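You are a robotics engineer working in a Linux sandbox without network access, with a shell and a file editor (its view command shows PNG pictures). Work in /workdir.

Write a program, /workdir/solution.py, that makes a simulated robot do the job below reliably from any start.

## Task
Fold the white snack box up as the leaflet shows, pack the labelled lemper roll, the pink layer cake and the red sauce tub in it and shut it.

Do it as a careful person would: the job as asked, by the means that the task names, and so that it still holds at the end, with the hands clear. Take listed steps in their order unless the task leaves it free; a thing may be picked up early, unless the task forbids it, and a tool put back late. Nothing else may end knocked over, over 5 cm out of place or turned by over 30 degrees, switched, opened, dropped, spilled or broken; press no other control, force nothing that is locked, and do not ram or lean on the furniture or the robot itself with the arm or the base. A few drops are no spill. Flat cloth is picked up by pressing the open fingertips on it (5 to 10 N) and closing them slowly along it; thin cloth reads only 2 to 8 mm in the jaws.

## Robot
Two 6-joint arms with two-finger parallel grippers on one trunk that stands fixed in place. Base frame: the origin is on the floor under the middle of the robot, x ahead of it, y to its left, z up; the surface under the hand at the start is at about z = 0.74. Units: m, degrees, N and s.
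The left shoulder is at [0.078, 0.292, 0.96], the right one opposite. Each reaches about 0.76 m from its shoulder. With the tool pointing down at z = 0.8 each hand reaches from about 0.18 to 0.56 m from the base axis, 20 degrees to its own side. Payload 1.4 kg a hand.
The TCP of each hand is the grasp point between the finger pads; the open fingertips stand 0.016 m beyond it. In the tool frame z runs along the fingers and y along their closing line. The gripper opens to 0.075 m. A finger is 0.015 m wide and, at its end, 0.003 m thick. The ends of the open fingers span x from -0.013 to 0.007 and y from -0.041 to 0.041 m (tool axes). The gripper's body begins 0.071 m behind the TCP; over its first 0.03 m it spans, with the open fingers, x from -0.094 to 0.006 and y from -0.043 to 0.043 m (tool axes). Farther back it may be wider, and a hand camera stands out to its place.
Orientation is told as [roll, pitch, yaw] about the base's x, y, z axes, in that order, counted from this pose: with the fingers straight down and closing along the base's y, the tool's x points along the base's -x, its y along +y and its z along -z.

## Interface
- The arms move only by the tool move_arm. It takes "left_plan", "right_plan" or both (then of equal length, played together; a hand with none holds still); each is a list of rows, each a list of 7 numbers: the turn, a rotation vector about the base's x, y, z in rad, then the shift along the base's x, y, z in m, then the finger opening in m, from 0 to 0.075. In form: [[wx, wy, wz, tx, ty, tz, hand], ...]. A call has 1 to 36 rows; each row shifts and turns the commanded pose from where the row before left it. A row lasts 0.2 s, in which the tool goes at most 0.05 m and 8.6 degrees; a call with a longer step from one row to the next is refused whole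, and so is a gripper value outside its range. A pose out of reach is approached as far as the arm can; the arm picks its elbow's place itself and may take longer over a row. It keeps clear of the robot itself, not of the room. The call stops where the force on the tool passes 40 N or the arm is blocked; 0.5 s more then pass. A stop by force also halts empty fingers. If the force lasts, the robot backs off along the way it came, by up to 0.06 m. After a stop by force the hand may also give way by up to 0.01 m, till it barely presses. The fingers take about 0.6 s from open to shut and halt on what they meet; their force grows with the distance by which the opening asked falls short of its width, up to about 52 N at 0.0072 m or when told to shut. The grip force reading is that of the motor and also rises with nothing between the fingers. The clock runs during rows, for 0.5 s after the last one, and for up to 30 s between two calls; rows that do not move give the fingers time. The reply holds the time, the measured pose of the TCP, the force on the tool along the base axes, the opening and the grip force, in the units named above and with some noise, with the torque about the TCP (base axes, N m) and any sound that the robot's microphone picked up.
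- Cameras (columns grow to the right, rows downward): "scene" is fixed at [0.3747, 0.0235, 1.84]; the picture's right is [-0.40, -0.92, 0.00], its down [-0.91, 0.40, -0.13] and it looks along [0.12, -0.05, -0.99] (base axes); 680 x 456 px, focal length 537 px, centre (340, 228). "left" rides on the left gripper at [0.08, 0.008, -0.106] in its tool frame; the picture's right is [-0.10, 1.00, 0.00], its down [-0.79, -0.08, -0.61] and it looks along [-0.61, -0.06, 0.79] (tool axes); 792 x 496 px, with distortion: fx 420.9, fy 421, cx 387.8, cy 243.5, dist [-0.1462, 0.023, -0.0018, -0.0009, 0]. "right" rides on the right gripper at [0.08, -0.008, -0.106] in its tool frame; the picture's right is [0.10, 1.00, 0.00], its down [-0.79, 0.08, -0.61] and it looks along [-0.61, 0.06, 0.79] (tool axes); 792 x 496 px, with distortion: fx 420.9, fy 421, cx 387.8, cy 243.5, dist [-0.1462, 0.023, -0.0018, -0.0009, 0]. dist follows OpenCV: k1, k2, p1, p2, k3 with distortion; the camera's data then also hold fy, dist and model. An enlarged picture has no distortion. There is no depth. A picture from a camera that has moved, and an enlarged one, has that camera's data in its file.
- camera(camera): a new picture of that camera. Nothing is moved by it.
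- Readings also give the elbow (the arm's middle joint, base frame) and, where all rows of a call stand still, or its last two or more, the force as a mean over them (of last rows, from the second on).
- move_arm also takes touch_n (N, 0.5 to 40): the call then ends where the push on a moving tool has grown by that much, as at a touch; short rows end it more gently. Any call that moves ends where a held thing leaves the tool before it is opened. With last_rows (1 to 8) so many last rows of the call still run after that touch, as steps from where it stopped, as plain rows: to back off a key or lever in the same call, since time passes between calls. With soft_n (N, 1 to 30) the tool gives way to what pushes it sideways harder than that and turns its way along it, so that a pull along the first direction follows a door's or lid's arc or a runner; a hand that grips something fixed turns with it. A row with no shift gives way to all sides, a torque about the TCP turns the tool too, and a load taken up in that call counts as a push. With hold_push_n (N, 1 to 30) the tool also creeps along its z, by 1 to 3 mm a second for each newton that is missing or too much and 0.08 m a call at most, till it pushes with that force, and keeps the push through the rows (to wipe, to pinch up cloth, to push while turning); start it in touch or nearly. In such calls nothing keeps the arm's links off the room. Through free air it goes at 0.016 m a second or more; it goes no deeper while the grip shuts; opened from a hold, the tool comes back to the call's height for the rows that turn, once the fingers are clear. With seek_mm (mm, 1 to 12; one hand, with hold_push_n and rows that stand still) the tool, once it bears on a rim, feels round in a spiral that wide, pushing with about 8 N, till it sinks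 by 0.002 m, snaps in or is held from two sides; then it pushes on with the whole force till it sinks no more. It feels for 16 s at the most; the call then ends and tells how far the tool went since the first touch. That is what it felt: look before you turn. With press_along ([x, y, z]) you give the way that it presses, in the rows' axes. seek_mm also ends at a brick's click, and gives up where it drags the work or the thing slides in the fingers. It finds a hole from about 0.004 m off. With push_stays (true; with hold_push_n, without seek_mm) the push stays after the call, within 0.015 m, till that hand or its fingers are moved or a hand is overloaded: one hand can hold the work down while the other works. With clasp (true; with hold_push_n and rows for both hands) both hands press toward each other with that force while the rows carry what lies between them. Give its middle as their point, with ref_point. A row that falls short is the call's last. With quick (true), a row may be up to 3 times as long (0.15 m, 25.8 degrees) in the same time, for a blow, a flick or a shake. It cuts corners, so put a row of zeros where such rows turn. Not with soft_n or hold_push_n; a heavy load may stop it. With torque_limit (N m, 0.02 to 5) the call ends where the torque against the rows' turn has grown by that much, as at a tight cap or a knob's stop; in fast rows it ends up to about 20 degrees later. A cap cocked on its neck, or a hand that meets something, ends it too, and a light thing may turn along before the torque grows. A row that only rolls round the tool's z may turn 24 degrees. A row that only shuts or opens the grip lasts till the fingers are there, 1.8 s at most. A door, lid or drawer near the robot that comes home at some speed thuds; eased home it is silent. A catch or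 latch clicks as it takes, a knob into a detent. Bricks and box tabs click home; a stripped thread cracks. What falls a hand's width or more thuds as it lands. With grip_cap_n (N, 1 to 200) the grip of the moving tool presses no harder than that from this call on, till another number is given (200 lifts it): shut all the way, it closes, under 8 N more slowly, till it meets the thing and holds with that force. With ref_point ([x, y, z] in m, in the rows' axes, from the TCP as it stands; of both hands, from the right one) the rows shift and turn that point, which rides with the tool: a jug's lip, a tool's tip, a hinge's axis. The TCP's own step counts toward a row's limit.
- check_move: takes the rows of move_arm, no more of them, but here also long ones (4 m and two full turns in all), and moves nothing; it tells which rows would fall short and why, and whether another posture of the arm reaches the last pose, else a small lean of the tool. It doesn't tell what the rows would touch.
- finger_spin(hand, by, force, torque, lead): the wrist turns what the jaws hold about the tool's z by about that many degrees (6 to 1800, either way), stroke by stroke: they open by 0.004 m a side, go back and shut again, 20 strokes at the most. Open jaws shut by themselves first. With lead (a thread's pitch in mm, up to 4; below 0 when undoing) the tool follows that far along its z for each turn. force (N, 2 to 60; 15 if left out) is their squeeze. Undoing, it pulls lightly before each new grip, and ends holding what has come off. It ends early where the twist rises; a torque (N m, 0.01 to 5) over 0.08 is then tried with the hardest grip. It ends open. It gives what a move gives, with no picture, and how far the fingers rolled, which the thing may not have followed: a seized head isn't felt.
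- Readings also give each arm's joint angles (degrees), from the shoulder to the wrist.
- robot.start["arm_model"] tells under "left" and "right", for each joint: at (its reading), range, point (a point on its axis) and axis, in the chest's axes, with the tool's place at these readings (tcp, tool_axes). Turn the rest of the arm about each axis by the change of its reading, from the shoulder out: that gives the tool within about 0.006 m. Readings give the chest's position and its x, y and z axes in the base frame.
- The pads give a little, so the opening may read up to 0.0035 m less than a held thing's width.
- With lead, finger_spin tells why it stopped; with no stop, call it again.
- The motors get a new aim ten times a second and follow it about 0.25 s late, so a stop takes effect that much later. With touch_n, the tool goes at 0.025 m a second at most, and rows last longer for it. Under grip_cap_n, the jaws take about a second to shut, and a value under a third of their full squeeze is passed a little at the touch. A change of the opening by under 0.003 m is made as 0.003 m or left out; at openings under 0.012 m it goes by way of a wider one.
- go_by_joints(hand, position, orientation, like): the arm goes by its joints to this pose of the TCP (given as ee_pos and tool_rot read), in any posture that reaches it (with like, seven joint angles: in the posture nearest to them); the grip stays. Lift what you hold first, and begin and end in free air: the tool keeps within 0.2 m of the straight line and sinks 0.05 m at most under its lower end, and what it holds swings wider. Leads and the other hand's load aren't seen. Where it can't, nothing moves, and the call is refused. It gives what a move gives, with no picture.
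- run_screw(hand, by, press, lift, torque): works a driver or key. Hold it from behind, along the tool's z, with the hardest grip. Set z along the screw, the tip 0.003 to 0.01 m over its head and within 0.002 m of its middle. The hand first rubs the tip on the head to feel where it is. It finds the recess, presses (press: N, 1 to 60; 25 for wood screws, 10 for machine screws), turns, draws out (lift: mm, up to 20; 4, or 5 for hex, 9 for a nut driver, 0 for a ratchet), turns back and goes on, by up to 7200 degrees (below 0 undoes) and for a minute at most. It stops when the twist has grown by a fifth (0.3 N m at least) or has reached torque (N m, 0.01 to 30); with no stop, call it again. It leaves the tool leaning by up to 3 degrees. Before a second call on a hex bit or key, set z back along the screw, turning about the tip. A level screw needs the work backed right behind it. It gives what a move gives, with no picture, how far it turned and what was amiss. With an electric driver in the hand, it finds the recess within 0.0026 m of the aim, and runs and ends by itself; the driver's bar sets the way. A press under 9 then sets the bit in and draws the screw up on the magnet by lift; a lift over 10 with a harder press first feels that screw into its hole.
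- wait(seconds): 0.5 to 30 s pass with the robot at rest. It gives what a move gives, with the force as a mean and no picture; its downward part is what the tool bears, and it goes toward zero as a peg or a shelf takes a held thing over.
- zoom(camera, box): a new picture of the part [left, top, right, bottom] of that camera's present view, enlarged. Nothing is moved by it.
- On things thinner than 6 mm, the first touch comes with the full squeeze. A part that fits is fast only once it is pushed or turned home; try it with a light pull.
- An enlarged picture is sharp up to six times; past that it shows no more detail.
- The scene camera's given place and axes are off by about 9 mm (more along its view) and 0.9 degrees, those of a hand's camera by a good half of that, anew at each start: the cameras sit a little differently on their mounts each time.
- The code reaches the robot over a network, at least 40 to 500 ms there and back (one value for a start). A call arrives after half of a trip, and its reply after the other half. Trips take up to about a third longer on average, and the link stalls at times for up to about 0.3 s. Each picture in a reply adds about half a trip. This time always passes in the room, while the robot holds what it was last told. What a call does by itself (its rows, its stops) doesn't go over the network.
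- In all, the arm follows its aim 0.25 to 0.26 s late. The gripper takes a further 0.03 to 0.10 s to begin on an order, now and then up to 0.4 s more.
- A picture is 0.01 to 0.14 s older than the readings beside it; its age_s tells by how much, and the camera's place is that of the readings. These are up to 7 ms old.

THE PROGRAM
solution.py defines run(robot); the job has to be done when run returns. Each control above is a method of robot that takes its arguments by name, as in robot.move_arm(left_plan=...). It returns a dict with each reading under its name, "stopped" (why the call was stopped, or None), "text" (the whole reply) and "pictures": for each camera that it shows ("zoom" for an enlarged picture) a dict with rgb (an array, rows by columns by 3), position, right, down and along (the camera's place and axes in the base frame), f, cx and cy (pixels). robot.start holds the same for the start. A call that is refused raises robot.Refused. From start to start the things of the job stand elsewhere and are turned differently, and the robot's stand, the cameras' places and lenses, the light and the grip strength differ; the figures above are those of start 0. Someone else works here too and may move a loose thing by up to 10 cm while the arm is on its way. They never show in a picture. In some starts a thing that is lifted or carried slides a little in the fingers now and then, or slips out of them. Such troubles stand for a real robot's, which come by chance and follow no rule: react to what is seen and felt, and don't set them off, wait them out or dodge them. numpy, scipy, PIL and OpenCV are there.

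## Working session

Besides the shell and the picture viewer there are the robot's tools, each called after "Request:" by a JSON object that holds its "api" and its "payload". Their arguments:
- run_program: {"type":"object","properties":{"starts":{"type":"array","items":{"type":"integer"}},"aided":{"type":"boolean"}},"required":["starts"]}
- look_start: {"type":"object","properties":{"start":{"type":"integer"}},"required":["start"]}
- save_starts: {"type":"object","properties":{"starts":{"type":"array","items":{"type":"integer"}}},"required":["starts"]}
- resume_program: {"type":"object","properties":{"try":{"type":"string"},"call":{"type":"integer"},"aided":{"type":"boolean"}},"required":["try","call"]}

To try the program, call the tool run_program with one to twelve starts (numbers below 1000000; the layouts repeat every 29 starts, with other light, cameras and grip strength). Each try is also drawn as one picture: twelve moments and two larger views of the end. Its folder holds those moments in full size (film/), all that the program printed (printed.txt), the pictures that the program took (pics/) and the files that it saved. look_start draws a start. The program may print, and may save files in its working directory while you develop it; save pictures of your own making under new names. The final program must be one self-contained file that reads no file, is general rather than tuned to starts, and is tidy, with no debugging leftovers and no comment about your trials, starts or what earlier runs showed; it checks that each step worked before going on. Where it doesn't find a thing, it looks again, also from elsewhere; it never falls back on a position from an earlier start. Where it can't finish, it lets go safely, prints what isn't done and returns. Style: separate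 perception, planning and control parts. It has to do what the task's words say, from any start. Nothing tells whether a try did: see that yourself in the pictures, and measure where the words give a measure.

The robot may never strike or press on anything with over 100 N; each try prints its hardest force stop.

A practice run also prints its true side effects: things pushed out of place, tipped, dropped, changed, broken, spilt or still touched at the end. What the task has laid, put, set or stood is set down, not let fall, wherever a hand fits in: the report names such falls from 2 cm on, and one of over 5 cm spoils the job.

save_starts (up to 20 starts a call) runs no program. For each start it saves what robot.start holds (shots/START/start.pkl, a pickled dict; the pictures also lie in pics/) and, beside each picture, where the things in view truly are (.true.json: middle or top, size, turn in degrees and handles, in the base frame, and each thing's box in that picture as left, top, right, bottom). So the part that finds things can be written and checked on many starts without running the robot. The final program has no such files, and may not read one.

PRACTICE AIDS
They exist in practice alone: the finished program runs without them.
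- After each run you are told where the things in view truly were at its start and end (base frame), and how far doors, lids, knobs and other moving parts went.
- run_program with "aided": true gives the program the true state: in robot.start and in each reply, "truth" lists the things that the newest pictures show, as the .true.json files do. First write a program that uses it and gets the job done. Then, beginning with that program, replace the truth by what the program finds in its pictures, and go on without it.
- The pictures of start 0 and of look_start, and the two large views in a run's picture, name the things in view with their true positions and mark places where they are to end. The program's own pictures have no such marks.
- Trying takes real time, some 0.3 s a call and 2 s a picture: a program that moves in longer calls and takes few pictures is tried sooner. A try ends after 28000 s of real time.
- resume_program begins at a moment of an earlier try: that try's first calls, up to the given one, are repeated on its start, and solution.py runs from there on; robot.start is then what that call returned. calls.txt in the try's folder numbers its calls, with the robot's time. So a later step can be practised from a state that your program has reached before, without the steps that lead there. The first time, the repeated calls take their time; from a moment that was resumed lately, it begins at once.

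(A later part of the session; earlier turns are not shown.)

```bash
cd /workdir; cat src/a_math.py src/b_model.py
```

```text
import numpy as np
import cv2
from scipy.spatial import ConvexHull
from scipy.spatial.transform import Rotation

# ----------------------------------------------------------------------------
# Geometry
# ----------------------------------------------------------------------------
MM = 0.001
X, Y, Z = np.eye(3)
HANDS = ('left', 'right')
SIDE = {'left': 1.0, 'right': -1.0}
OTHER = {'left': 'right', 'right': 'left'}
TOOL_DOWN = np.diag([-1.0, 1.0, -1.0])


def vec(*v):
    return np.array(v, float)


def unit(v):
    v = np.asarray(v, float)
    return v / np.linalg.norm(v)


def sind(a):
    return np.sin(np.radians(a))


def cosd(a):
    return np.cos(np.radians(a))


def wrap(a, period=360.0):
    return (a + period / 2) % period - period / 2


def exp_rot(w):
    return cv2.Rodrigues(np.asarray(w, float))[0]


def log_rot(R):
    return Rotation.from_matrix(R).as_rotvec()


def turn(axis, degrees):
    return exp_rot(np.asarray(axis, float) * np.radians(degrees))


def rot_x(t):
    c, s = np.cos(t), np.sin(t)
    return np.array([[1.0, 0, 0], [0, c, -s], [0, s, c]])


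def rot_y(t):
    c, s = np.cos(t), np.sin(t)
    return np.array([[c, 0, s], [0, 1.0, 0], [-s, 0, c]])


def rot_z(t):
    c, s = np.cos(t), np.sin(t)
    return np.array([[c, -s, 0], [s, c, 0], [0, 0, 1.0]])


def from_rpy(rpy):
    return Rotation.from_euler('xyz', rpy, degrees=True).as_matrix() @ TOOL_DOWN


def to_rpy(R):
    return Rotation.from_matrix(R @ TOOL_DOWN).as_euler('xyz', degrees=True)


def tool_frame(z, x=None, y=None):
    """Tool axes with the fingers along z and the x or y axis as near as may be to the one given."""
    z = unit(z)
    if x is not None:
        x = unit(x - z * np.dot(x, z))
        return np.column_stack([x, np.cross(z, x), z])
    y = unit(y - z * np.dot(y, z))
    return np.column_stack([np.cross(y, z), y, z])


# ----------------------------------------------------------------------------
# The arms: yaw, shoulder, elbow, wrist pitch, wrist yaw, roll
# ----------------------------------------------------------------------------
UPPER_ARM, FOREARM, FOREARM_BEND, WRIST = 0.264, 0.25224, np.radians(13.76), 0.074
WRIST_TO_TCP = vec(0.0443, 0.0, 0.166)
JOINT_RANGE = np.radians([[-148, 173], [-88, 118], [22, 175], [-88, 88], [2, 178], [-118, 118]])
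JOINT_STIFFNESS = vec(80, 80, 80, 10, 10, 10)


def arm_links(hand, q):
    """TCP, tool axes, and a point on and the direction of each joint's axis."""
    s = SIDE[hand]
    p0 = vec(0.06, 0.3 * s, 0.96)
    R1 = rot_z(-s * q[0])
    p1 = p0 + 0.02 * R1[:, 0]
    p2 = p1 + UPPER_ARM * (R1 @ rot_y(q[1]))[:, 2]
    p3 = p2 + FOREARM * (R1 @ rot_y(q[1] + q[2] - FOREARM_BEND))[:, 2]
    R4 = R1 @ rot_y(q[1] + q[2] + q[3])
    p4 = p3 + WRIST * R4[:, 2]
    R5 = R4 @ rot_x(-s * (q[4] - np.pi / 2))
    R = R5 @ rot_z(-s * q[5])
    axes = np.array([-s * Z, R1[:, 1], R1[:, 1], R1[:, 1], -s * R4[:, 0], -s * R5[:, 2]])
    return p4 + R @ WRIST_TO_TCP, R, np.array([p0, p1, p2, p3, p4, p4]), axes


def forward(hand, q):
    return arm_links(hand, q)[:2]


def jacobian(hand, q):
    p, _, points, axes = arm_links(hand, q)
    return np.vstack([np.cross(axes, p - points).T, axes.T])


def inverse(hand, p, R):
    s = SIDE[hand]
    w = p - R @ WRIST_TO_TCP - vec(0.06, 0.3 * s, 0.96)
    yaw = np.arctan2(w[1], w[0])
    M = rot_z(-yaw) @ R
    swing = -np.arcsin(np.clip(M[1, 2], -1, 1))
    pitch = np.arctan2(M[0, 2], M[2, 2])
    if pitch < -1.0:
        pitch += 2 * np.pi
    N = rot_x(-swing) @ rot_y(-pitch) @ M
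    out = np.hypot(w[0], w[1]) - 0.02 - WRIST * np.sin(pitch)
    up = w[2] - WRIST * np.cos(pitch)
    c = (out ** 2 + up ** 2 - UPPER_ARM ** 2 - FOREARM ** 2) / (2 * UPPER_ARM * FOREARM)
    if abs(c) > 1:
        return None
    bend = np.arccos(c)
    shoulder = np.arctan2(out, up) - np.arctan2(FOREARM * np.sin(bend), UPPER_ARM + FOREARM * c)
    elbow = bend + FOREARM_BEND
    return vec(-s * yaw, shoulder, elbow, pitch - shoulder - elbow, np.pi / 2 - s * swing,
               -s * np.arctan2(N[1, 0], N[0, 0]))


def joint_margin(q):
    """Degrees left to the nearest joint limit; below zero out of reach."""
    if q is None:
        return -99.0
    return np.degrees(min((q - JOINT_RANGE[:, 0]).min(), (JOINT_RANGE[:, 1] - q).min()))


# ----------------------------------------------------------------------------
# The carton. Its frame: x to the right wall, y to the lid, z up from the table; lengths in mm.
# ----------------------------------------------------------------------------
TABLE = 0.74
HALF_CARD = 1.5


class Panel:
    """One face of the blank: its crease (a point and the direction away from it) and its cut edges."""

    def __init__(self, parent, crease, away, *cuts):
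        self.parent = parent
        self.crease = vec(*crease, HALF_CARD)
        self.away = vec(*away, 0)
        self.axis = np.cross(self.away, Z)
        self.cuts = [np.array(c, float) for c in cuts]
        corners = np.vstack(self.cuts).astype(np.float32)
        self.hull = cv2.convexHull(corners, clockwise=False)[:, 0].astype(float)

    def mirrored(self, sx, sy, parent):
        flip = vec(sx, sy)
        cuts = [(c * flip)[::int(sx * sy)] for c in self.cuts]
        return Panel(parent, self.crease[:2] * flip, self.away[:2] * flip, *cuts)


def arc(cx, cy, r, a0, a1, n):
    return [(cx + r * cosd(a), cy + r * sind(a)) for a in np.linspace(a0, a1, n)]


def carton_panels():
    """All panels, parents first. Cut edges run with the card on their left."""
    slots = [[(x - 2.6, y - 13.1), (x - 2.6, y + 13.1), (x + 2.6, y + 13.1), (x + 2.6, y - 13.1), (x - 2.6, y - 13.1)]
             for x in (-91.3, 91.3) for y in (-32.2, 32.2)]
    corners = [[(98.2 * sx, 61.5 * sy)] for sx in (-1, 1) for sy in (-1, 1)]
    P = {'base': Panel(None, (0, 0), (0, 1), *slots, *corners)}
    P['front'] = Panel('base', (0, -61.5), (0, -1), [(-95, -126), (-11, -126)], arc(0, -126, 11, 180, 0, 7),
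                       [(11, -126), (95, -126)], [(95, -61.5)], [(-95, -61.5)])
    P['back'] = Panel('base', (0, 61.5), (0, 1), [(95, 126.5), (87, 126.5)], [(-87, 126.5), (-95, 126.5)],
                      [(95, 61.5)], [(-95, 61.5)])
    P['lid'] = Panel('back', (0, 126.5), (0, 1), [(87, 126.5)], [(-87, 126.5)], [(87, 239.4), (87, 246), (82, 246)],
                     [(-82, 246), (-87, 246), (-87, 239.4)])
    P['flap'] = Panel('lid', (0, 246), (0, 1), [(82, 246)] + arc(60, 282.5, 22, 0, 90, 5)
                      + arc(-60, 282.5, 22, 90, 180, 5) + [(-82, 246)])
    ear = Panel(None, (95, 0), (1, 0), [(95, 64.8), (147.8, 64.8), (151.7, 68.8), (151.7, 108.3), (127, 122), (95, 124)])
    outer = Panel(None, (98.2, 0), (1, 0), [(98.2, -62.9), (163.3, -62.9), (163.3, -58.6)],
                  [(163.3, 58.6), (163.3, 62.9), (98.2, 62.9)])
    rim = Panel(None, (163.3, 0), (1, 0), [(163.3, -58.6), (170, -58.6)], [(170, 58.6), (163.3, 58.6)])
    tab = [(232, 20.3), (235, 22.3), (235, 42.3), (232, 44.5)]
    inner = Panel(None, (170, 0), (1, 0), [(170, -58.6), (232, -55.7)] + [(x, -y) for x, y in tab[::-1]] + tab
                  + [(232, 55.7), (170, 58.6)])
    wing = Panel(None, (87, 0), (1, 0), [(87, 129.2), (95.3, 130.6), (104.7, 134.6), (114.3, 141.6), (124, 151.7),
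                                         (133, 163.2), (142.3, 179.6), (142.3, 219.4), (87, 239.4)])
    for s in (1, -1):
        P['front ear', s] = ear.mirrored(s, -1, 'front')
        P['back ear', s] = ear.mirrored(s, 1, 'back')
        P['outer', s] = outer.mirrored(s, 1, 'base')
        P['rim', s] = rim.mirrored(s, 1, ('outer', s))
        P['inner', s] = inner.mirrored(s, 1, ('rim', s))
        P['wing', s] = wing.mirrored(s, 1, 'lid')
    return P


PANELS = carton_panels()
NAMES = list(PANELS)
CREASES = NAMES[1:]


def creases_above(name):
    return [] if name == 'base' else creases_above(PANELS[name].parent) + [name]


MOVED_BY = np.array([[c in creases_above(n) for c in CREASES] for n in NAMES], float)


class Carton:
    """Where the carton lies, how far each crease is bent (degrees) and which panel is flat on the table."""

    def __init__(self, centre, yaw, bends=None, flat='base'):
        self.centre = vec(centre[0], centre[1], TABLE)
        self.yaw, self.flat = yaw, flat
        self.bends = dict.fromkeys(CREASES, 0.0) if bends is None else dict(bends)

    def bent(self, bends):
        return Carton(self.centre, self.yaw, {**self.bends, **bends}, self.flat)

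    def lying_on(self, flat):
        return Carton(self.centre, self.yaw, self.bends, flat)

    @property
    def axes(self):
        return rot_z(np.radians(self.yaw))

    def at(self, x, y, z=0.0):
        return self.centre + self.axes @ vec(x, y, z) * MM

    def local(self, p):
        return (p - self.centre) @ self.axes / MM

    def frames(self):
        """For each panel (R, t): its point p of the flat blank (mm) is at R p MM + t."""
        F = {'base': (self.axes, self.centre)}
        for name in CREASES:
            panel = PANELS[name]
            R, t = F[panel.parent]
            fold = turn(panel.axis, self.bends[name])
            F[name] = (R @ fold, t + R @ (panel.crease - fold @ panel.crease) * MM)
        tip, origin = self.axes @ F[self.flat][0].T, F[self.flat][1]
        return {name: (tip @ R, self.centre + tip @ (t - origin)) for name, (R, t) in F.items()}

    def on(self, name, x, y, z=HALF_CARD):
        R, t = self.frames()[name]
        return R @ vec(x, y, z) * MM + t

    def normal(self, name):
        """The direction in which a panel's inner face looks."""
        return self.frames()[name][0][:, 2]


# ----------------------------------------------------------------------------
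# The robot's shape, as convex pieces given by their corners
# ----------------------------------------------------------------------------
def cuboid(xs, ys, zs):
    return np.array([(x, y, z) for x in xs for y in ys for z in zs], float)


def rod(a, b, radius):
    axis = unit(b - a)
    u = unit(np.cross(axis, X if abs(axis[0]) < 0.7 else Y))
    ring = np.array([cosd(t) * u + sind(t) * np.cross(axis, u) for t in range(0, 360, 45)]) * radius
    return np.vstack([a + ring, b + ring])


FINGER = [np.array([(5, 0, 16), (-8, 0, 15), (6, 3, 15), (-8, 3, 15), (11, 0, -58), (11, 22, -58), (-59, 0, -58), (-59, 16, -58)], float),
          np.array([(11, 0, -58), (11, 22, -58), (-59, 0, -58), (-59, 16, -58), (12, 0, -72), (12, 23, -72), (-90, 0, -72), (-90, 16, -72)], float)]
PALM = [cuboid((-94, 6), (-50, 50), (-95, -71)), rod(vec(-44, 0, -90), vec(-44, 0, -140), 34)]
CAMERA_MOUNT = [rod(vec(-20, 0, -125), vec(85, 0, -118), 7), cuboid((72, 106), (-24, 24), (-136, -102))]


def gripper_pieces(opening):
    """The gripper's pieces in the tool frame (m): fingers, palm, camera."""
    fingers = [(piece + vec(0, opening / MM / 2, 0)) * vec(1, s, 1) for piece in FINGER for s in (1, -1)]
    return [piece * MM for piece in fingers + PALM + CAMERA_MOUNT]


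def slider_piece(opening, hand):
    """The plate that carries one finger and reaches across the hand camera's view."""
    ends = (vec(-38, 24) + opening / MM / 2) * SIDE[hand]
    return cuboid((-20, 12), ends, (-80, -66)) * MM


def arm_pieces(hand, q):
    """Wrist motor, wrist, forearm and upper arm in the base frame."""
    _, _, joints, axes = arm_links(hand, q)
    motor = rod(joints[4] - 0.035 * SIDE[hand] * axes[4], joints[4] + 0.098 * SIDE[hand] * axes[4], 0.036)
    return [motor] + [rod(joints[i], joints[i + 1], 0.048) for i in (3, 2, 1)]


def robot_pieces(hand, q, opening):
    p, R = forward(hand, q)
    return [piece @ R.T + p for piece in gripper_pieces(opening)] + arm_pieces(hand, q)
```

```bash
cd /workdir; cat src/c_vision.py src/f_senses.py
```

```text
# ----------------------------------------------------------------------------
# Perception
# ----------------------------------------------------------------------------
class View:
    """A picture and the camera that took it."""

    def __init__(self, picture, camera, joints, openings):
        self.camera, self.joints, self.openings = camera, dict(joints), dict(openings)
        self.rgb = np.asarray(picture['rgb'])
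        self.place = np.array(picture['position'], float)
        u, _, vt = np.linalg.svd(np.column_stack([picture['right'], picture['down'], picture['along']]))
        self.axes = u @ vt
        self.given = (self.place, self.axes)
        self.focal = vec(picture['f'], picture.get('fy', picture['f']))
        self.centre = vec(picture['cx'], picture['cy']) - 0.5
        self.lens = np.array(picture.get('dist', np.zeros(5)), float)
        self.size = vec(*self.rgb.shape[1::-1])
        self.shade = cv2.GaussianBlur(self.rgb[..., 1:].mean(2).astype(np.float32), (0, 0), 0.6)

    def project(self, points):
        """Pixels and depths of points; the depth is zero for points far outside the view."""
        c = (np.asarray(points) - self.place) @ self.axes
        x, y = np.moveaxis(c[..., :2] / np.maximum(c[..., 2:], 1e-3), -1, 0)
        r2 = x * x + y * y
        k1, k2, p1, p2, _ = self.lens
        scale = 1 + k1 * np.minimum(r2, 2.5) + k2 * np.minimum(r2, 2.5) ** 2
        bent = np.stack([x * scale + 2 * p1 * x * y + p2 * (r2 + 2 * x * x),
                         y * scale + p1 * (r2 + 2 * y * y) + 2 * p2 * x * y], -1)
        bent = np.where((r2 < 2.5)[..., None], bent, np.stack([x, y], -1) * scale[..., None])
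        return bent * self.focal + self.centre, np.where(r2 < 2.5, c[..., 2], 0.0)

    def rays(self, pixels):
        matrix = np.array([[self.focal[0], 0, self.centre[0]], [0, self.focal[1], self.centre[1]], [0, 0, 1]])
        flat = cv2.undistortPointsIter(np.asarray(pixels, float).reshape(-1, 1, 2), matrix, self.lens, None, None,
                                       (cv2.TERM_CRITERIA_COUNT, 20, 0))[:, 0]
        return np.column_stack([flat, np.ones(len(flat))]) @ self.axes.T

    def on_level(self, pixels, z):
        d = self.rays(pixels)
        return self.place + d * ((z - self.place[2]) / np.minimum(d[:, 2:], -1e-6))

    def inside(self, pixels, border=3):
        return ((pixels >= border) & (pixels < self.size - 1 - border)).all(-1)

    def cover(self, pieces, grow=0):
        """Mask of the pixels that convex pieces hide."""
        mask = np.zeros(self.rgb.shape[:2], np.uint8)
        for corners in pieces:
            pairs = (corners[:, None] + (corners - corners[:, None]) * np.linspace(0, 0.5, 4)[:, None, None, None])
            points = pairs.reshape(-1, 3)
            points = points[(points - self.place) @ self.axes[:, 2] > 0.02]
            if len(points) > 2:
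                pixels = np.clip(self.project(points)[0], -4000, 4000).round().astype(np.int32)
                cv2.fillConvexPoly(mask, cv2.convexHull(pixels), 1)
        if grow:
            mask = cv2.dilate(mask, cv2.getStructuringElement(cv2.MORPH_ELLIPSE, (2 * grow + 1, 2 * grow + 1)))
        return mask > 0


def edge_samples(spacing=4.0):
    """Points along all cut edges: panel number, place, direction along the edge."""
    rows = []
    for i, name in enumerate(NAMES):
        for cut in PANELS[name].cuts:
            for a, b in zip(cut, cut[1:]):
                n = int(round(np.linalg.norm(b - a) / spacing))
                rows += [(i, *(a + (b - a) * (k + 0.5) / n), HALF_CARD, *unit(b - a), 0) for k in range(n)]
    rows = np.array(rows)
    return rows[:, 0].astype(int), rows[:, 1:4], rows[:, 4:7]


EDGE_PANEL, EDGE_POINT, EDGE_ALONG = edge_samples()


def behind_card(frames, origin, points, sign):
    """Whether a panel lies between the points and the origin (sign -1) or beyond the points (sign 1)."""
    hit = np.zeros(len(points), bool)
    for name in NAMES:
        R, t = frames[name]
        o, p = (origin - t) @ R / MM, (points - t) @ R / MM
        face = HALF_CARD + np.copysign(HALF_CARD, o[2] - HALF_CARD)
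        drop = o[2] - p[:, 2]
        share = (o[2] - face) / np.where(abs(drop) < 1e-9, 1e-9, drop)
        cross = o[:2] + (p[:, :2] - o[:2]) * share[:, None]
        hull = PANELS[name].hull
        side = np.roll(hull, -1, 0) - hull
        inward = np.column_stack([-side[:, 1], side[:, 0]]) / np.linalg.norm(side, axis=1)[:, None]
        within = (cross @ inward.T - (hull * inward).sum(1) > -0.3).all(1)
        hit |= within & (share > 0) & (sign * (share - 1) * np.linalg.norm(p - o, axis=1) > 1.0)
    return hit


def carton_edges(view, carton, hidden):
    """The cut edges that the view should show: points, pixels, outward normals, panels, whether dark lies outside."""
    frames = carton.frames()
    R = np.array([frames[n][0] for n in NAMES])[EDGE_PANEL]
    t = np.array([frames[n][1] for n in NAMES])[EDGE_PANEL]
    middle = np.einsum('nij,nj->ni', R, EDGE_POINT) * MM + t
    along, normal = np.einsum('nij,nj->ni', R, EDGE_ALONG), R[:, :, 2]
    outward = np.cross(along, normal)
    sight = view.place - middle
    sight /= np.linalg.norm(sight, axis=1)[:, None]
    facing = (sight * normal).sum(1)
    points = middle + normal * np.sign(facing)[:, None] * HALF_CARD * MM
    pixels, depth = view.project(points)
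    step = view.project(points + along * MM)[0] - pixels
    across = np.column_stack([step[:, 1], -step[:, 0]]) / (np.linalg.norm(step, axis=1)[:, None] + 1e-9)
    across *= np.sign(((view.project(points + outward * MM)[0] - pixels) * across).sum(1))[:, None]
    keep = (depth > 0.02) & view.inside(pixels) & (abs(facing) > 0.08)
    keep[keep] &= ~hidden[tuple(pixels[keep].round().astype(int).T[::-1])]
    keep[keep] &= ~behind_card(frames, view.place, points[keep], -1)
    dark = ~behind_card(frames, view.place, (points + outward * MM)[keep], 1)
    weight = np.minimum(np.linalg.norm(step, axis=1)[keep] * 4 / 6, 1)
    return points[keep], pixels[keep], across[keep], EDGE_PANEL[keep], dark, weight


def edge_candidates(shade, pixels, across, reach):
    """Steps in brightness along each normal: their offsets and their signed heights (bright inside is positive)."""
    offsets = np.arange(-reach - 2, reach + 3, dtype=np.float32)
    line = pixels[:, None] + across[:, None] * offsets[:, None]
    side = np.column_stack([across[:, 1], -across[:, 0]])[:, None]
    profile = sum(cv2.remap(shade, (line + side * k).astype(np.float32), None, cv2.INTER_LINEAR,
                            borderMode=cv2.BORDER_REPLICATE) for k in (-1.2, 0, 1.2)) / 3
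    slope = profile[:, :-2] - profile[:, 2:]
    level = np.maximum(profile[:, :-2], profile[:, 2:])[:, 1:-1] + 8
    sign = np.sign(slope[:, 1:-1])
    before, here, after = slope[:, :-2] * sign, slope[:, 1:-1] * sign, slope[:, 2:] * sign
    peak = (here > before) & (here >= after)
    shift = 0.5 * (after - before) / np.maximum(2 * here - before - after, 1e-6)
    return offsets[2:-2] + np.where(peak, shift, 0), np.where(peak, slope[:, 1:-1] / level, 0)


FINGER_OUTLINE = np.array([(10.5, 21.9, -60.1), (7.3, 6.2, -13.7), (6.1, 2.15, 14.0), (4.2, 0, 15.9), (-8.2, 0, 14.3),
                           (-37.9, 0, -27.6)])
LINK_MASSES = (1.47, 0.98, 0.47, 0.4, 0.6)
JOINT_GIVE = vec(0.0005, 0.0005, 0.0023, 0.009, 0.012, 0.005)


def finger_edges(opening):
    """Points on the outline of both fingers and the outline's direction there, in the tool frame."""
    counts = (24, 12, 2, 6, 20)
    points = np.vstack([a + np.outer(np.linspace(0.08, 0.92, n), b - a)
                        for a, b, n in zip(FINGER_OUTLINE, FINGER_OUTLINE[1:], counts)]) * MM + Y * opening / 2
    along = np.repeat([unit(d) for d in np.diff(FINGER_OUTLINE, axis=0)], counts, 0)
    flip = vec(1, -1, 1)
    return np.vstack([points, points * flip]), np.vstack([along, -along * flip])


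def gravity_torques(hand, q):
    _, R, joints, axes = arm_links(hand, q)
    centres = [*((joints[1:4] + joints[2:5]) / 2), joints[4], joints[4] + 0.07 * R[:, 2]]
    moments = [np.cross(c - joints, -9.81 * m * Z) * (np.arange(6) < k)[:, None]
               for k, c, m in zip(range(2, 7), centres, LINK_MASSES)]
    return (sum(moments) * axes).sum(1)


def pixel_pull(view, points, pixels, across):
    """How far each pixel moves along its normal for each metre that its point moves along x, y, z."""
    return np.stack([((view.project(points + e * 1e-4)[0] - pixels) * across).sum(1) / 1e-4 for e in (X, Y, Z)], 1)


def settle_on_edges(J, offset, strength, weight, sigmas, information, deviation):
    """Step of the parameters that lays predicted edges on found ones, matching ever more narrowly."""
    step = np.zeros(J.shape[1])
    for sigma in np.repeat(sigmas, 2):
        like = strength * np.exp(-0.5 * ((offset - (J @ step)[:, None]) / sigma) ** 2)
        total = like.sum(1)
        target = (like * offset).sum(1) / (total + 1e-9)
        found = total / (total + 0.15)
        w = weight * found / (2 * sigma) ** 2
        H = J.T @ (J * w[:, None]) + information
        step = np.linalg.solve(H, J.T @ (w * target) - information @ deviation)
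    return step, H, found


WIDE_SEARCH = ((70, (35, 25, 18, 12)), (25, (10, 7, 5)), (10, (3, 2)), (4, (1.3, 1, 1)))


class Estimate:
    """What is known of the cameras' mounts, the joints' offsets and the carton, with its covariance."""
    MOUNT = {'left': slice(0, 6), 'right': slice(6, 12), 'scene': slice(12, 18)}
    OFFSETS = {'left': slice(18, 24), 'right': slice(24, 30)}
    PLACE, BENDS, SIZE = slice(30, 33), slice(33, 33 + len(CREASES)), 33 + len(CREASES)

    def __init__(self):
        self.x, self.flat = np.zeros(self.SIZE), 'base'
        hand = [0.004, 0.004, 0.006] + [0.007] * 3
        offsets = list(np.radians([0.8, 1.0, 1.3, 2.2, 1.3, 1.8]))
        self.cov = np.diag(np.square(2 * hand + [0.007, 0.007, 0.012] + [0.012] * 3 + 2 * offsets + [1e-4] * (self.SIZE - 30)))

    def carton(self, x=None):
        x = self.x if x is None else x
        place = x[self.PLACE]
        return Carton(place[:2], np.degrees(place[2]), zip(CREASES, np.degrees(x[self.BENDS])), self.flat)

    def reset(self, i, value, spread):
        self.x[i] = value
        self.cov[i, :] = self.cov[:, i] = 0
        self.cov[i, i] = spread ** 2

    def expect_place(self, centre, yaw, shift, twist):
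        for i, value, spread in zip(range(30, 33), (*centre[:2], np.radians(yaw)), (shift, shift, np.radians(twist))):
            self.reset(i, value, spread)

    def doubt_place(self, shift, twist):
        self.cov[self.PLACE, self.PLACE] += np.diag(np.square([shift, shift, np.radians(twist)]))

    def expect_bend(self, crease, degrees, spread):
        self.reset(33 + CREASES.index(crease), np.radians(degrees), np.radians(spread))

    def doubt_bends(self, creases, spread):
        for crease in creases:
            i = 33 + CREASES.index(crease)
            self.cov[i, i] += np.radians(spread) ** 2

    def bend_spread(self, crease):
        i = 33 + CREASES.index(crease)
        return np.degrees(np.sqrt(self.cov[i, i]))

    def joint_error(self, hand, q, x=None):
        return (self.x if x is None else x)[self.OFFSETS[hand]] + JOINT_GIVE * gravity_torques(hand, q)

    def aim_view(self, view, x=None):
        """Puts the view where its camera truly is; gives the derivative of that pose (shift, turn) by the state."""
        x = self.x if x is None else x
        mount = x[self.MOUNT[view.camera]]
        G = np.zeros((6, self.SIZE))
        if view.camera == 'scene':
            view.place, view.axes = view.given[0] + mount[:3], exp_rot(mount[3:]) @ view.given[1]
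            G[:, self.MOUNT['scene']] = np.eye(6)
            return G
        hand, q = view.camera, view.joints[view.camera]
        p0, R0 = forward(hand, q)
        p, R, joints, axes = arm_links(hand, q + self.joint_error(hand, q, x))
        view.place = p + R @ ((view.given[0] - p0) @ R0 + mount[:3])
        view.axes = R @ exp_rot(mount[3:]) @ R0.T @ view.given[1]
        G[:, self.MOUNT[hand]] = np.kron(np.eye(2), R)
        G[:, self.OFFSETS[hand]] = np.vstack([np.cross(axes, view.place - joints).T, axes.T])
        return G

    def robot_cover(self, view):
        """The pixels that the arms may hide."""
        self.aim_view(view)
        mask = np.zeros(view.rgb.shape[:2], bool)
        for hand in HANDS:
            q = view.joints[hand] + self.joint_error(hand, view.joints[hand])
            p, R = forward(hand, q)
            pieces = robot_pieces(hand, q, view.openings[hand])
            if hand == view.camera:
                mask |= view.cover(pieces[:5] + [slider_piece(view.openings[hand], hand) @ R.T + p], 7)
            else:
                mask |= view.cover(pieces, 5)
        return mask

    def learn_mount(self, view):
        """Finds a hand camera's place on its gripper from the outline of the fingers; tells how well that fits."""
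        hand, part = view.camera, self.MOUNT[view.camera]
        shade = cv2.GaussianBlur(view.rgb[..., 0].astype(np.float32), (0, 0), 0.6)
        information, x, q = np.linalg.inv(self.cov), self.x.copy(), view.joints[hand]
        local, along = finger_edges(view.openings[hand])
        for reach, sigmas in WIDE_SEARCH:
            G = self.aim_view(view, x)
            p, R = forward(hand, q + self.joint_error(hand, q, x))
            points = local @ R.T + p
            pixels = view.project(points)[0]
            run = view.project(points + along @ R.T * MM)[0] - pixels
            across = np.column_stack([-run[:, 1], run[:, 0]]) / np.linalg.norm(run, axis=1)[:, None]
            offset, height = edge_candidates(shade, pixels, across, reach)
            pull = pixel_pull(view, points, pixels, across)
            J = np.zeros((len(points), self.SIZE))
            J[:, part] = -np.hstack([pull, np.cross(points - view.place, pull)]) @ G[:, part]
            step, H, found = settle_on_edges(J, offset, np.clip((-height - 0.08) / 0.2, 0, 1), 2.0, sigmas,
                                             information, x - self.x)
            x += step
        if found.mean() > 0.55:
            self.x, self.cov = x, np.linalg.inv(H)
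        return found.mean()

    def fit_carton(self, view, hidden, start, search):
        """Fits the state to the carton's edges in a view, beginning at the state `start`."""
        wobble = vec(*[0.001] * 3, *[0.003] * 3) * (0.2 if view.camera == 'scene' else 1.0)
        information = np.zeros((self.SIZE + 6,) * 2)
        information[:-6, :-6], information[-6:, -6:] = np.linalg.inv(self.cov), np.diag(wobble ** -2)
        x, mean = np.r_[start, np.zeros(6)], np.r_[self.x, np.zeros(6)]
        for reach, sigmas in search:
            G = np.hstack([self.aim_view(view, x), np.eye(6)])
            view.place, view.axes = view.place + x[-6:-3], exp_rot(x[-3:]) @ view.axes
            carton = self.carton(x)
            points, pixels, across, panel, dark, weight = carton_edges(view, carton, hidden)
            if len(points) < 12:
                return None
            offset, height = edge_candidates(view.shade, pixels, across, reach)
            pull = pixel_pull(view, points, pixels, across)
            frames = carton.frames()
            hinges = np.array([frames[c][0] @ PANELS[c].crease * MM + frames[c][1] for c in CREASES])
            axes = np.array([frames[c][0] @ PANELS[c].axis for c in CREASES])
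            J = -np.hstack([pull, np.cross(points - view.place, pull)]) @ G
            J[:, self.PLACE] = np.column_stack([pull[:, :2], np.cross(points - carton.centre, pull)[:, 2]])
            moved = MOVED_BY[panel] - MOVED_BY[NAMES.index(self.flat)]
            J[:, self.BENDS] = (np.cross(axes, points[:, None] - hinges) * pull[:, None]).sum(2) * moved
            step, H, found = settle_on_edges(J, offset, edge_strength(height, dark), weight, sigmas, information, x - mean)
            x += step
        return Fit(x[:-6], np.linalg.inv(H)[:-6, :-6], pixels, panel, found, weight)

    def scan_bend(self, view, hidden, crease, angles):
        """For each angle of a crease, how strongly the view shows the edges that would follow from it."""
        self.aim_view(view)
        column, evidence = CREASES.index(crease), []
        moved = MOVED_BY[:, column] != MOVED_BY[NAMES.index(self.flat), column]
        for angle in angles:
            points, pixels, across, panel, dark, weight = carton_edges(view, self.carton().bent({crease: angle}), hidden)
            own = moved[panel]
            if own.sum() < 4:
                evidence.append(0.0)
                continue
            slack = np.clip(0.0025 * view.focal[0] / np.linalg.norm(points[own] - view.place, axis=1), 1.5, 8)[:, None]
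            offset, height = edge_candidates(view.shade, pixels[own], across[own], 16)
            like = (edge_strength(height, dark[own]) * np.exp(-0.5 * (offset / slack) ** 2)).max(1)
            evidence.append(weight[own] @ (like - 0.3))
        return np.array(evidence)

    def accept(self, fit):
        self.x, self.cov = fit.x, (fit.cov + fit.cov.T) / 2


def edge_strength(height, dark):
    return np.where(dark[:, None], np.clip((height - 0.08) / 0.25, 0, 1), np.clip((abs(height) - 0.025) / 0.08, 0, 1))


class Fit:
    def __init__(self, x, cov, pixels, panel, found, weight):
        self.x, self.cov, self.pixels, self.panel, self.found, self.weight = x, cov, pixels, panel, found, weight
        self.score = found @ weight / weight.sum()

    def support(self, name):
        """How many edge points of a panel are in view, and the share of them that was found."""
        w = self.weight * (self.panel == NAMES.index(name))
        return w.sum(), self.found @ w / (w.sum() + 1e-9)


def table_map(view, image, z, cell):
    """The image as it lies on a level; rows run along x from MAP_CORNER, columns along y."""
    x, y = np.meshgrid(np.arange(MAP_CORNER[0], 1.0, cell), np.arange(MAP_CORNER[1], 0.8, cell), indexing='ij')
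    pixels = view.project(np.dstack([x, y, np.full_like(x, z)]))[0].astype(np.float32)
    return cv2.remap(image, pixels, None, cv2.INTER_LINEAR)


MAP_CORNER = vec(-0.1, -0.9)


def find_blank(view, hidden):
    """Centre and yaw at which the flat blank's outline best matches the pale area of a view."""
    cell = 0.004
    rgb = cv2.GaussianBlur(view.rgb.astype(np.float32), (0, 0), 0.7)
    level = np.percentile(rgb.min(2), 92)
    pale = np.clip((rgb.min(2) / level - 0.58) / 0.1, -1, 1) * ~hidden
    pale = table_map(view, pale.astype(np.float32), TABLE + 3 * MM, cell)
    half, best = 82, (-np.inf,)
    for yaw in range(-180, 180, 3):
        shape = np.zeros((2 * half + 1,) * 2, np.uint8)
        for panel in PANELS.values():
            corners = panel.hull @ rot_z(np.radians(yaw))[:2, :2].T * MM / cell + half
            cv2.fillConvexPoly(shape, (corners[:, ::-1] * 16).round().astype(np.int32), 1, shift=4)
        rim = cv2.dilate(shape, np.ones((7, 7), np.uint8)) - shape
        band = shape - cv2.erode(shape, np.ones((7, 7), np.uint8))
        template = (band / band.sum() + shape / shape.sum() - 2 * (rim / rim.sum())).astype(np.float32) / 4
        score = cv2.matchTemplate(pale, template, cv2.TM_CCORR)
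        i, j = np.unravel_index(score.argmax(), score.shape)
        best = max(best, (score[i, j], yaw, *(MAP_CORNER + cell * vec(i + half, j + half))))
    return vec(*best[2:]), best[1], best[0]


# ----------------------------------------------------------------------------
# Looking
# ----------------------------------------------------------------------------
NEAR_SEARCH = WIDE_SEARCH[1:]


class Eyes:
    """Takes pictures and feeds them to the estimate."""

    def __init__(self, robot, arms):
        self.robot, self.arms, self.estimate = robot, arms, arms.estimate
        self.scene = self.wrap(robot.start['pictures']['scene'], 'scene')

    def wrap(self, picture, camera):
        view = View(picture, camera, {h: self.arms.joints(h) for h in HANDS}, {h: self.arms.opening(h) for h in HANDS})
        self.estimate.aim_view(view)
        return view

    def view(self, camera):
        return self.wrap(self.robot.camera(camera=camera)['pictures'][camera], camera)

    def close_up(self, points):
        """An enlarged picture from the scene camera that takes in the points."""
        self.estimate.aim_view(self.scene)
        pixels, size = self.scene.project(points)[0], self.scene.size
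        half = size * np.clip(((np.ptp(pixels, axis=0) + 24) / size).max(), 0.17, 1.0) / 2
        middle = np.clip((pixels.min(0) + pixels.max(0)) / 2, half, size - half)
        box = [int(v) for v in (*(middle - half), *(middle + half))]
        return self.wrap(self.robot.zoom(camera='scene', box=box)['pictures']['zoom'], 'scene')

    def refine(self, view, search=NEAR_SEARCH, least=0.55):
        fit = self.estimate.fit_carton(view, self.estimate.robot_cover(view), self.estimate.x, search)
        if fit and fit.score > least:
            self.estimate.accept(fit)
            return fit
        return None

    def measure_bend(self, view, crease, low, high):
        """Finds a crease's angle within a range; None where the view doesn't show it."""
        angles = np.arange(low, high + 0.1, 1.0)
        evidence = self.estimate.scan_bend(view, self.estimate.robot_cover(view), crease, angles)
        if evidence.max() < 2:
            return None
        self.estimate.expect_bend(crease, angles[evidence.argmax()], 3)
        self.refine(view, least=0.45)
        return self.estimate.carton().bends[crease]
```

```bash
cd /workdir; cat src/d_plan.py src/e_control.py src/g_job.py
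```

```text
# ----------------------------------------------------------------------------
# Planning: poses, reach and clearance
# ----------------------------------------------------------------------------
OPEN = 0.075
TIP = vec(-1.5, 0, 16) * MM


class Aim:
    """A pose for a hand: the tool point `offset` lies at `point` and pushes with `force` and `moment`."""

    def __init__(self, point, axes, opening, offset=TIP, force=0 * Z, moment=0 * Z):
        self.point, self.axes, self.opening = point, axes, opening
        self.offset, self.force, self.moment = offset, force, moment

    def but(self, **changes):
        return Aim(**{**vars(self), **changes})

    def shifted(self, shift):
        return self.but(point=self.point + shift)

    def turned(self, centre, axis, degrees):
        R = turn(axis, degrees)
        return self.but(point=centre + R @ (self.point - centre), axes=R @ self.axes)

    def relaxed(self):
        return self.but(force=0 * Z, moment=0 * Z)

    def withdrawn(self, distance):
        return self.relaxed().shifted(-distance * self.axes[:, 2])

    def towards(self, other, share):
        mixed = {k: v + share * (vars(other)[k] - v) for k, v in vars(self).items()}
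        return Aim(**{**mixed, 'axes': exp_rot(share * log_rot(other.axes @ self.axes.T)) @ self.axes})

    def joints(self, hand):
        return inverse(hand, self.point - self.axes @ self.offset, self.axes)

    def torques(self, hand, q):
        return jacobian(hand, q).T @ np.r_[self.force, self.moment + np.cross(self.axes @ self.offset, self.force)]


def aim_of(hand, q, opening):
    p, R = forward(hand, q)
    return Aim(p + R @ TIP, R, opening)


def pad(opening, side):
    """The end of one finger's pad in the tool frame; side is the sign of that finger's y."""
    return TIP + Y * side * opening / 2


def pointing(heading, lean):
    """The direction that is `lean` degrees from straight down toward a level heading."""
    return unit(heading) * sind(lean) - Z * cosd(lean)


def reach_margin(hand, aims):
    """The least joint margin over some aims and over the commands that their forces take."""
    margins = []
    for aim in aims:
        q = aim.joints(hand)
        margins += [joint_margin(q)] + ([] if q is None else [joint_margin(q + aim.torques(hand, q) / JOINT_STIFFNESS)])
    return min(margins)


def panel_samples(panel, spacing=9.0):
    rim = [a + (b - a) * t for a, b in zip(panel.hull, np.roll(panel.hull, -1, 0))
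           for t in np.arange(0, 1, min(1, spacing / 2 / np.linalg.norm(b - a)))]
    low, high = panel.hull.min(0), panel.hull.max(0)
    grid = [(x, y) for x in np.arange(low[0], high[0], 2 * spacing) for y in np.arange(low[1], high[1], 2 * spacing)
            if cv2.pointPolygonTest(panel.hull.astype(np.float32), (x, y), False) > 0]
    flat = np.array(rim + grid)
    return np.column_stack([flat, np.full(len(flat), HALF_CARD)]) * MM


PANEL_SAMPLES = {name: panel_samples(panel) for name, panel in PANELS.items()}


def carton_points(carton, without=()):
    return np.vstack([PANEL_SAMPLES[n] @ R.T + t for n, (R, t) in carton.frames().items() if n not in without])


def piece_points(pieces):
    """Corners of convex pieces and points on the lines between them."""
    return np.vstack([(c[:, None] * t + c[::3] * (1 - t)).reshape(-1, 3) for c in pieces for t in (0.2, 0.5, 0.8)] + pieces)


def gap(pieces, points, beyond=0.06):
    """How near convex pieces come to points; anything farther than `beyond` counts as that far."""
    least = beyond
    for corners in pieces:
        near = points[((points > corners.min(0) - least) & (points < corners.max(0) + least)).all(1)]
        if len(near):
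            planes = ConvexHull(corners).equations
            least = min(least, (near @ planes[:, :3].T + planes[:, 3]).max(1).min())
    return least


def rest_aim(hand):
    return Aim(vec(0.27, 0.40 * SIDE[hand], 0.93), TOOL_DOWN, OPEN)


def room(hand, q, opening, obstacles):
    """How far an arm stays from the table and from some points."""
    pieces = robot_pieces(hand, q, opening)
    return min(gap(pieces, obstacles), np.vstack(pieces)[:, 2].min() - TABLE)


def plan_travel(hand, start, goal, obstacles, wanted=0.02):
    """The aims of a way through free air: the first one that keeps clear, else the clearest."""
    def raised(aim, height):
        options = [aim.shifted(height * Z - back * unit((aim.point - vec(0.06, 0.3 * SIDE[hand], 0)) * vec(1, 1, 0)))
                   for back in (0, 0.04, 0.08, 0.12)]
        return [a for a in options if reach_margin(hand, [a]) > 3][:1]

    def clearance(way):
        joints = [aim.joints(hand) for aim in [start] + way]
        opening = max(start.opening, goal.opening)
        ends = [room(hand, q, opening, obstacles) for q in (joints[0], joints[-1])]
        least = wanted
        for a, b in zip(joints, joints[1:]):
            for share in np.linspace(0, 1, 2 + int(abs(b - a).max() / 0.12))[1:]:
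                q = a + (b - a) * share
                allowed = [end + 0.03 * abs(q - e).max() - 0.003 for end, e in zip(ends, (joints[0], joints[-1]))]
                least = min(least, room(hand, q, opening, obstacles) + wanted - min(wanted, *allowed))
        return least

    start, goal = start.relaxed(), goal.relaxed()
    ways = [[]] + [raised(start, a) * (a > 0) + middle + raised(goal, b) * (b > 0)
                   for middle in ([], [rest_aim(hand)])
                   for a, b in ((0, 0.06), (0.06, 0), (0.06, 0.06), (0, 0.14), (0.14, 0), (0.14, 0.14), (0.24, 0.24))]
    best = (-np.inf, [])
    for way in ways:
        best = max(best, (clearance(way + [goal]), way + [goal]), key=lambda pair: pair[0])
        if best[0] >= wanted:
            break
    return best[1]


# ----------------------------------------------------------------------------
# Planning: strokes that fold the card
# ----------------------------------------------------------------------------
def edge_finger(push, lean, camera, opening=0.03):
    """An aim, as yet without a place, for the end of the rear pad of a hand that leans toward `push`."""
    along = np.cross(push, Z)
    axes = tool_frame(pointing(push, lean), x=along * np.sign(along @ camera))
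    return Aim(0 * Z, axes, opening, pad(opening, -np.sign(axes[:, 1] @ push)))


def plan_lift(carton, crease, spot, push, finger, squeeze, lift, degrees):
    """The fingertip bears on a cut edge with `squeeze` newtons and raises it by friction."""
    aims = []
    for t in degrees:
        R, origin = carton.bent({crease: t}).frames()[crease]
        force = R @ (squeeze * push + lift * min(t / 13, 1) * Z)
        aims.append(finger.but(point=R @ vec(*spot, 0) * MM + origin, force=force))
    return aims


def plan_sweep(carton, crease, spot, finger, stations):
    """The pad, hooked under an edge, folds a crease; stations are (degrees, depth of the hook, force, its rise)."""
    aims = []
    for t, depth, force, rise in stations:
        R, origin = carton.bent({crease: t}).frames()[crease]
        away = R @ PANELS[crease].away
        inward = -carton.axes @ PANELS[crease].away
        down = finger.axes[:, 2] if finger.axes[:, 2] @ R[:, 2] < 0 else -away
        aims.append(finger.but(point=R @ vec(*spot, 0) * MM + origin + down * depth * MM,
                               force=force * (inward * cosd(rise) + Z * sind(rise))))
    return aims


def plan_counter(hold, aims, grip_of_table=0.15):
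    """The holding hand's aims: it takes that part of the other hand's level force which the table doesn't."""
    out = []
    for aim in aims:
        level = aim.force * vec(1, 1, 0)
        size = np.linalg.norm(level) + 1e-9
        out.append(hold.but(force=hold.force - level * max(1 + grip_of_table * hold.force[2] / size, 0)))
    return out


# ----------------------------------------------------------------------------
# Control
# ----------------------------------------------------------------------------
class Setback(Exception):
    """A step that didn't go as planned; it may be tried again."""


class Arms:
    """Moves the soft arms: a force is made by commanding a pose beyond the one that the hand is to have."""

    def __init__(self, robot, estimate):
        self.robot, self.estimate, self.reading = robot, estimate, robot.start
        self.command, self.aim = {}, {}
        for hand in HANDS:
            self.anchor(hand, self.reading[hand + '_opening'])

    def joints(self, hand):
        return inverse(hand, np.array(self.reading[hand + '_ee_pos']), from_rpy(self.reading[hand + '_tool_rot']))

    def opening(self, hand):
        return self.reading[hand + '_opening']

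    def anchor(self, hand, opening):
        """Takes the pose of a hand that touches nothing as its command."""
        q = self.joints(hand)
        self.command[hand] = q
        self.aim[hand] = aim_of(hand, q + self.estimate.joint_error(hand, q), opening)

    def spring_torques(self, hand):
        return JOINT_STIFFNESS * (self.command[hand] - self.joints(hand))

    def actual(self, hand):
        """The present aim with the place, axes and force that the hand truly has."""
        q, aim, torques = self.joints(hand), self.aim[hand], self.spring_torques(hand)
        p, R, joints, axes = arm_links(hand, q + self.estimate.joint_error(hand, q) - JOINT_GIVE * torques)
        point = p + R @ aim.offset
        trust = vec(1, 1, 1, 4, 4, 4)
        force = np.linalg.lstsq(np.cross(axes, point - joints) * trust[:, None], torques * trust, rcond=None)[0]
        return aim.but(point=point, axes=R, force=force)

    def command_for(self, hand, aim):
        q = aim.joints(hand)
        if q is not None:
            q = q - self.estimate.joint_error(hand, q) + aim.torques(hand, q) * (1 / JOINT_STIFFNESS + JOINT_GIVE)
        if joint_margin(q) < 0:
            raise Setback('a pose is out of reach of the %s hand' % hand)
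        return q

    def follow(self, paths, pace=0.012, **options):
        """Leads hands through their lists of aims in step, by at most `pace` metres of command a row."""
        count = max(len(path) for path in paths.values())
        stations = {hand: [self.aim[hand]] + path + path[-1:] * (count - len(path)) for hand, path in paths.items()}
        steps = {hand: [] for hand in paths}
        for i in range(count):
            ends = {hand: (steps[hand][-1][1] if steps[hand] else self.command[hand],
                           self.command_for(hand, stations[hand][i + 1])) for hand in paths}
            rows = max(self.rows_between(hand, *ends[hand], pace) for hand in paths)
            for hand in paths:
                a, b = stations[hand][i:i + 2]
                slack = ends[hand][0] - self.command_for(hand, a)
                for share in np.linspace(0, 1, rows + 1)[1:]:
                    aim = a.towards(b, share)
                    steps[hand].append((aim, self.command_for(hand, aim) + slack * (1 - share)))
        self.play(steps, **options)

    def swing(self, paths, pace=0.04):
        """Takes hands through their lists of aims in free air, straight by the joints."""
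        count = max(len(path) for path in paths.values())
        steps = {hand: [(self.aim[hand], self.command[hand])] for hand in paths}
        for i in range(count):
            aims = {hand: path[min(i, len(path) - 1)] for hand, path in paths.items()}
            ends = {hand: (steps[hand][-1][1], self.command_for(hand, aims[hand])) for hand in paths}
            rows = max(self.rows_between(hand, *ends[hand], pace) for hand in paths)
            for hand, (a, b) in ends.items():
                steps[hand] += [(aims[hand], a + (b - a) * share) for share in np.linspace(0, 1, rows + 1)[1:]]
        self.play({hand: way[1:] for hand, way in steps.items()})

    @staticmethod
    def rows_between(hand, a, b, pace):
        poses = [forward(hand, a + (b - a) * share) for share in np.linspace(0, 1, 7)]
        shift = max(np.linalg.norm(v[0] - u[0]) for u, v in zip(poses, poses[1:]))
        twist = max(np.linalg.norm(log_rot(v[1] @ u[1].T)) for u, v in zip(poses, poses[1:]))
        return int(np.ceil(6 * max(shift / pace, np.degrees(twist) / min(7.0, 500 * pace), 0.01)))

    def play(self, steps, **options):
        """Sends lists of (aim, commanded joints) to the robot, a row each."""
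        for first in range(0, max(map(len, steps.values())), 36):
            plans = {}
            for hand, way in steps.items():
                way = way[first:first + 36]
                poses = [forward(hand, q) for q in [self.command[hand]] + [q for _, q in way]]
                plans[hand + '_plan'] = [[float(v) for v in (*log_rot(b[1] @ a[1].T), *(b[0] - a[0]), aim.opening)]
                                         for a, b, (aim, _) in zip(poses, poses[1:], way)]
                self.aim[hand], self.command[hand] = way[-1]
            self.reading = self.robot.move_arm(**plans, **options)
            if self.reading['stopped'] or 'out of reach' in self.reading['text']:
                raise Setback('the arm was held up: %s' % (self.reading['stopped'] or 'out of reach'))

    def settle(self, hand):
        """Takes out the error that the joints' friction leaves in free air."""
        error = self.command_for(hand, self.aim[hand]) - self.joints(hand)
        self.play({hand: [(self.aim[hand], self.command[hand] + 0.8 * error)]})


# ----------------------------------------------------------------------------
# The job
# ----------------------------------------------------------------------------
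class Job:
    def __init__(self, robot):
        self.robot, self.estimate = robot, Estimate()
        self.arms = Arms(robot, self.estimate)
        self.eyes = Eyes(robot, self.arms)

    @property
    def carton(self):
        return self.estimate.carton()

    def travel(self, hand, goal):
        arms, other = self.arms, OTHER[hand]
        obstacles = np.vstack([carton_points(self.carton),
                               piece_points(robot_pieces(other, arms.joints(other), arms.opening(other)))])
        arms.swing({hand: plan_travel(hand, arms.aim[hand], goal, obstacles)})

    def wait(self, seconds):
        self.arms.reading = self.robot.wait(seconds=seconds)

    def hold_down(self, hand, hold, back=0.03):
        self.travel(hand, hold.withdrawn(back))
        self.arms.follow({hand: [hold.relaxed(), hold]})

    def let_up(self, hand, back=0.03):
        aim = self.arms.aim[hand]
        self.arms.follow({hand: [aim.relaxed(), aim.withdrawn(back)]}, pace=0.02)

    def stroke(self, hand, aims, hold, pace=0.012):
        self.arms.follow({hand: aims, OTHER[hand]: plan_counter(hold, aims)}, pace=pace)

    def feel_for_edge(self, hand, edge, push):
        """Sets the fingertip down beside an edge that lies on the table and slides it up against it."""
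        self.arms.follow({hand: [edge.shifted(-0.006 * push).but(force=-2.5 * Z), edge.but(force=5 * push - 2.3 * Z)]},
                         pace=0.007)
```

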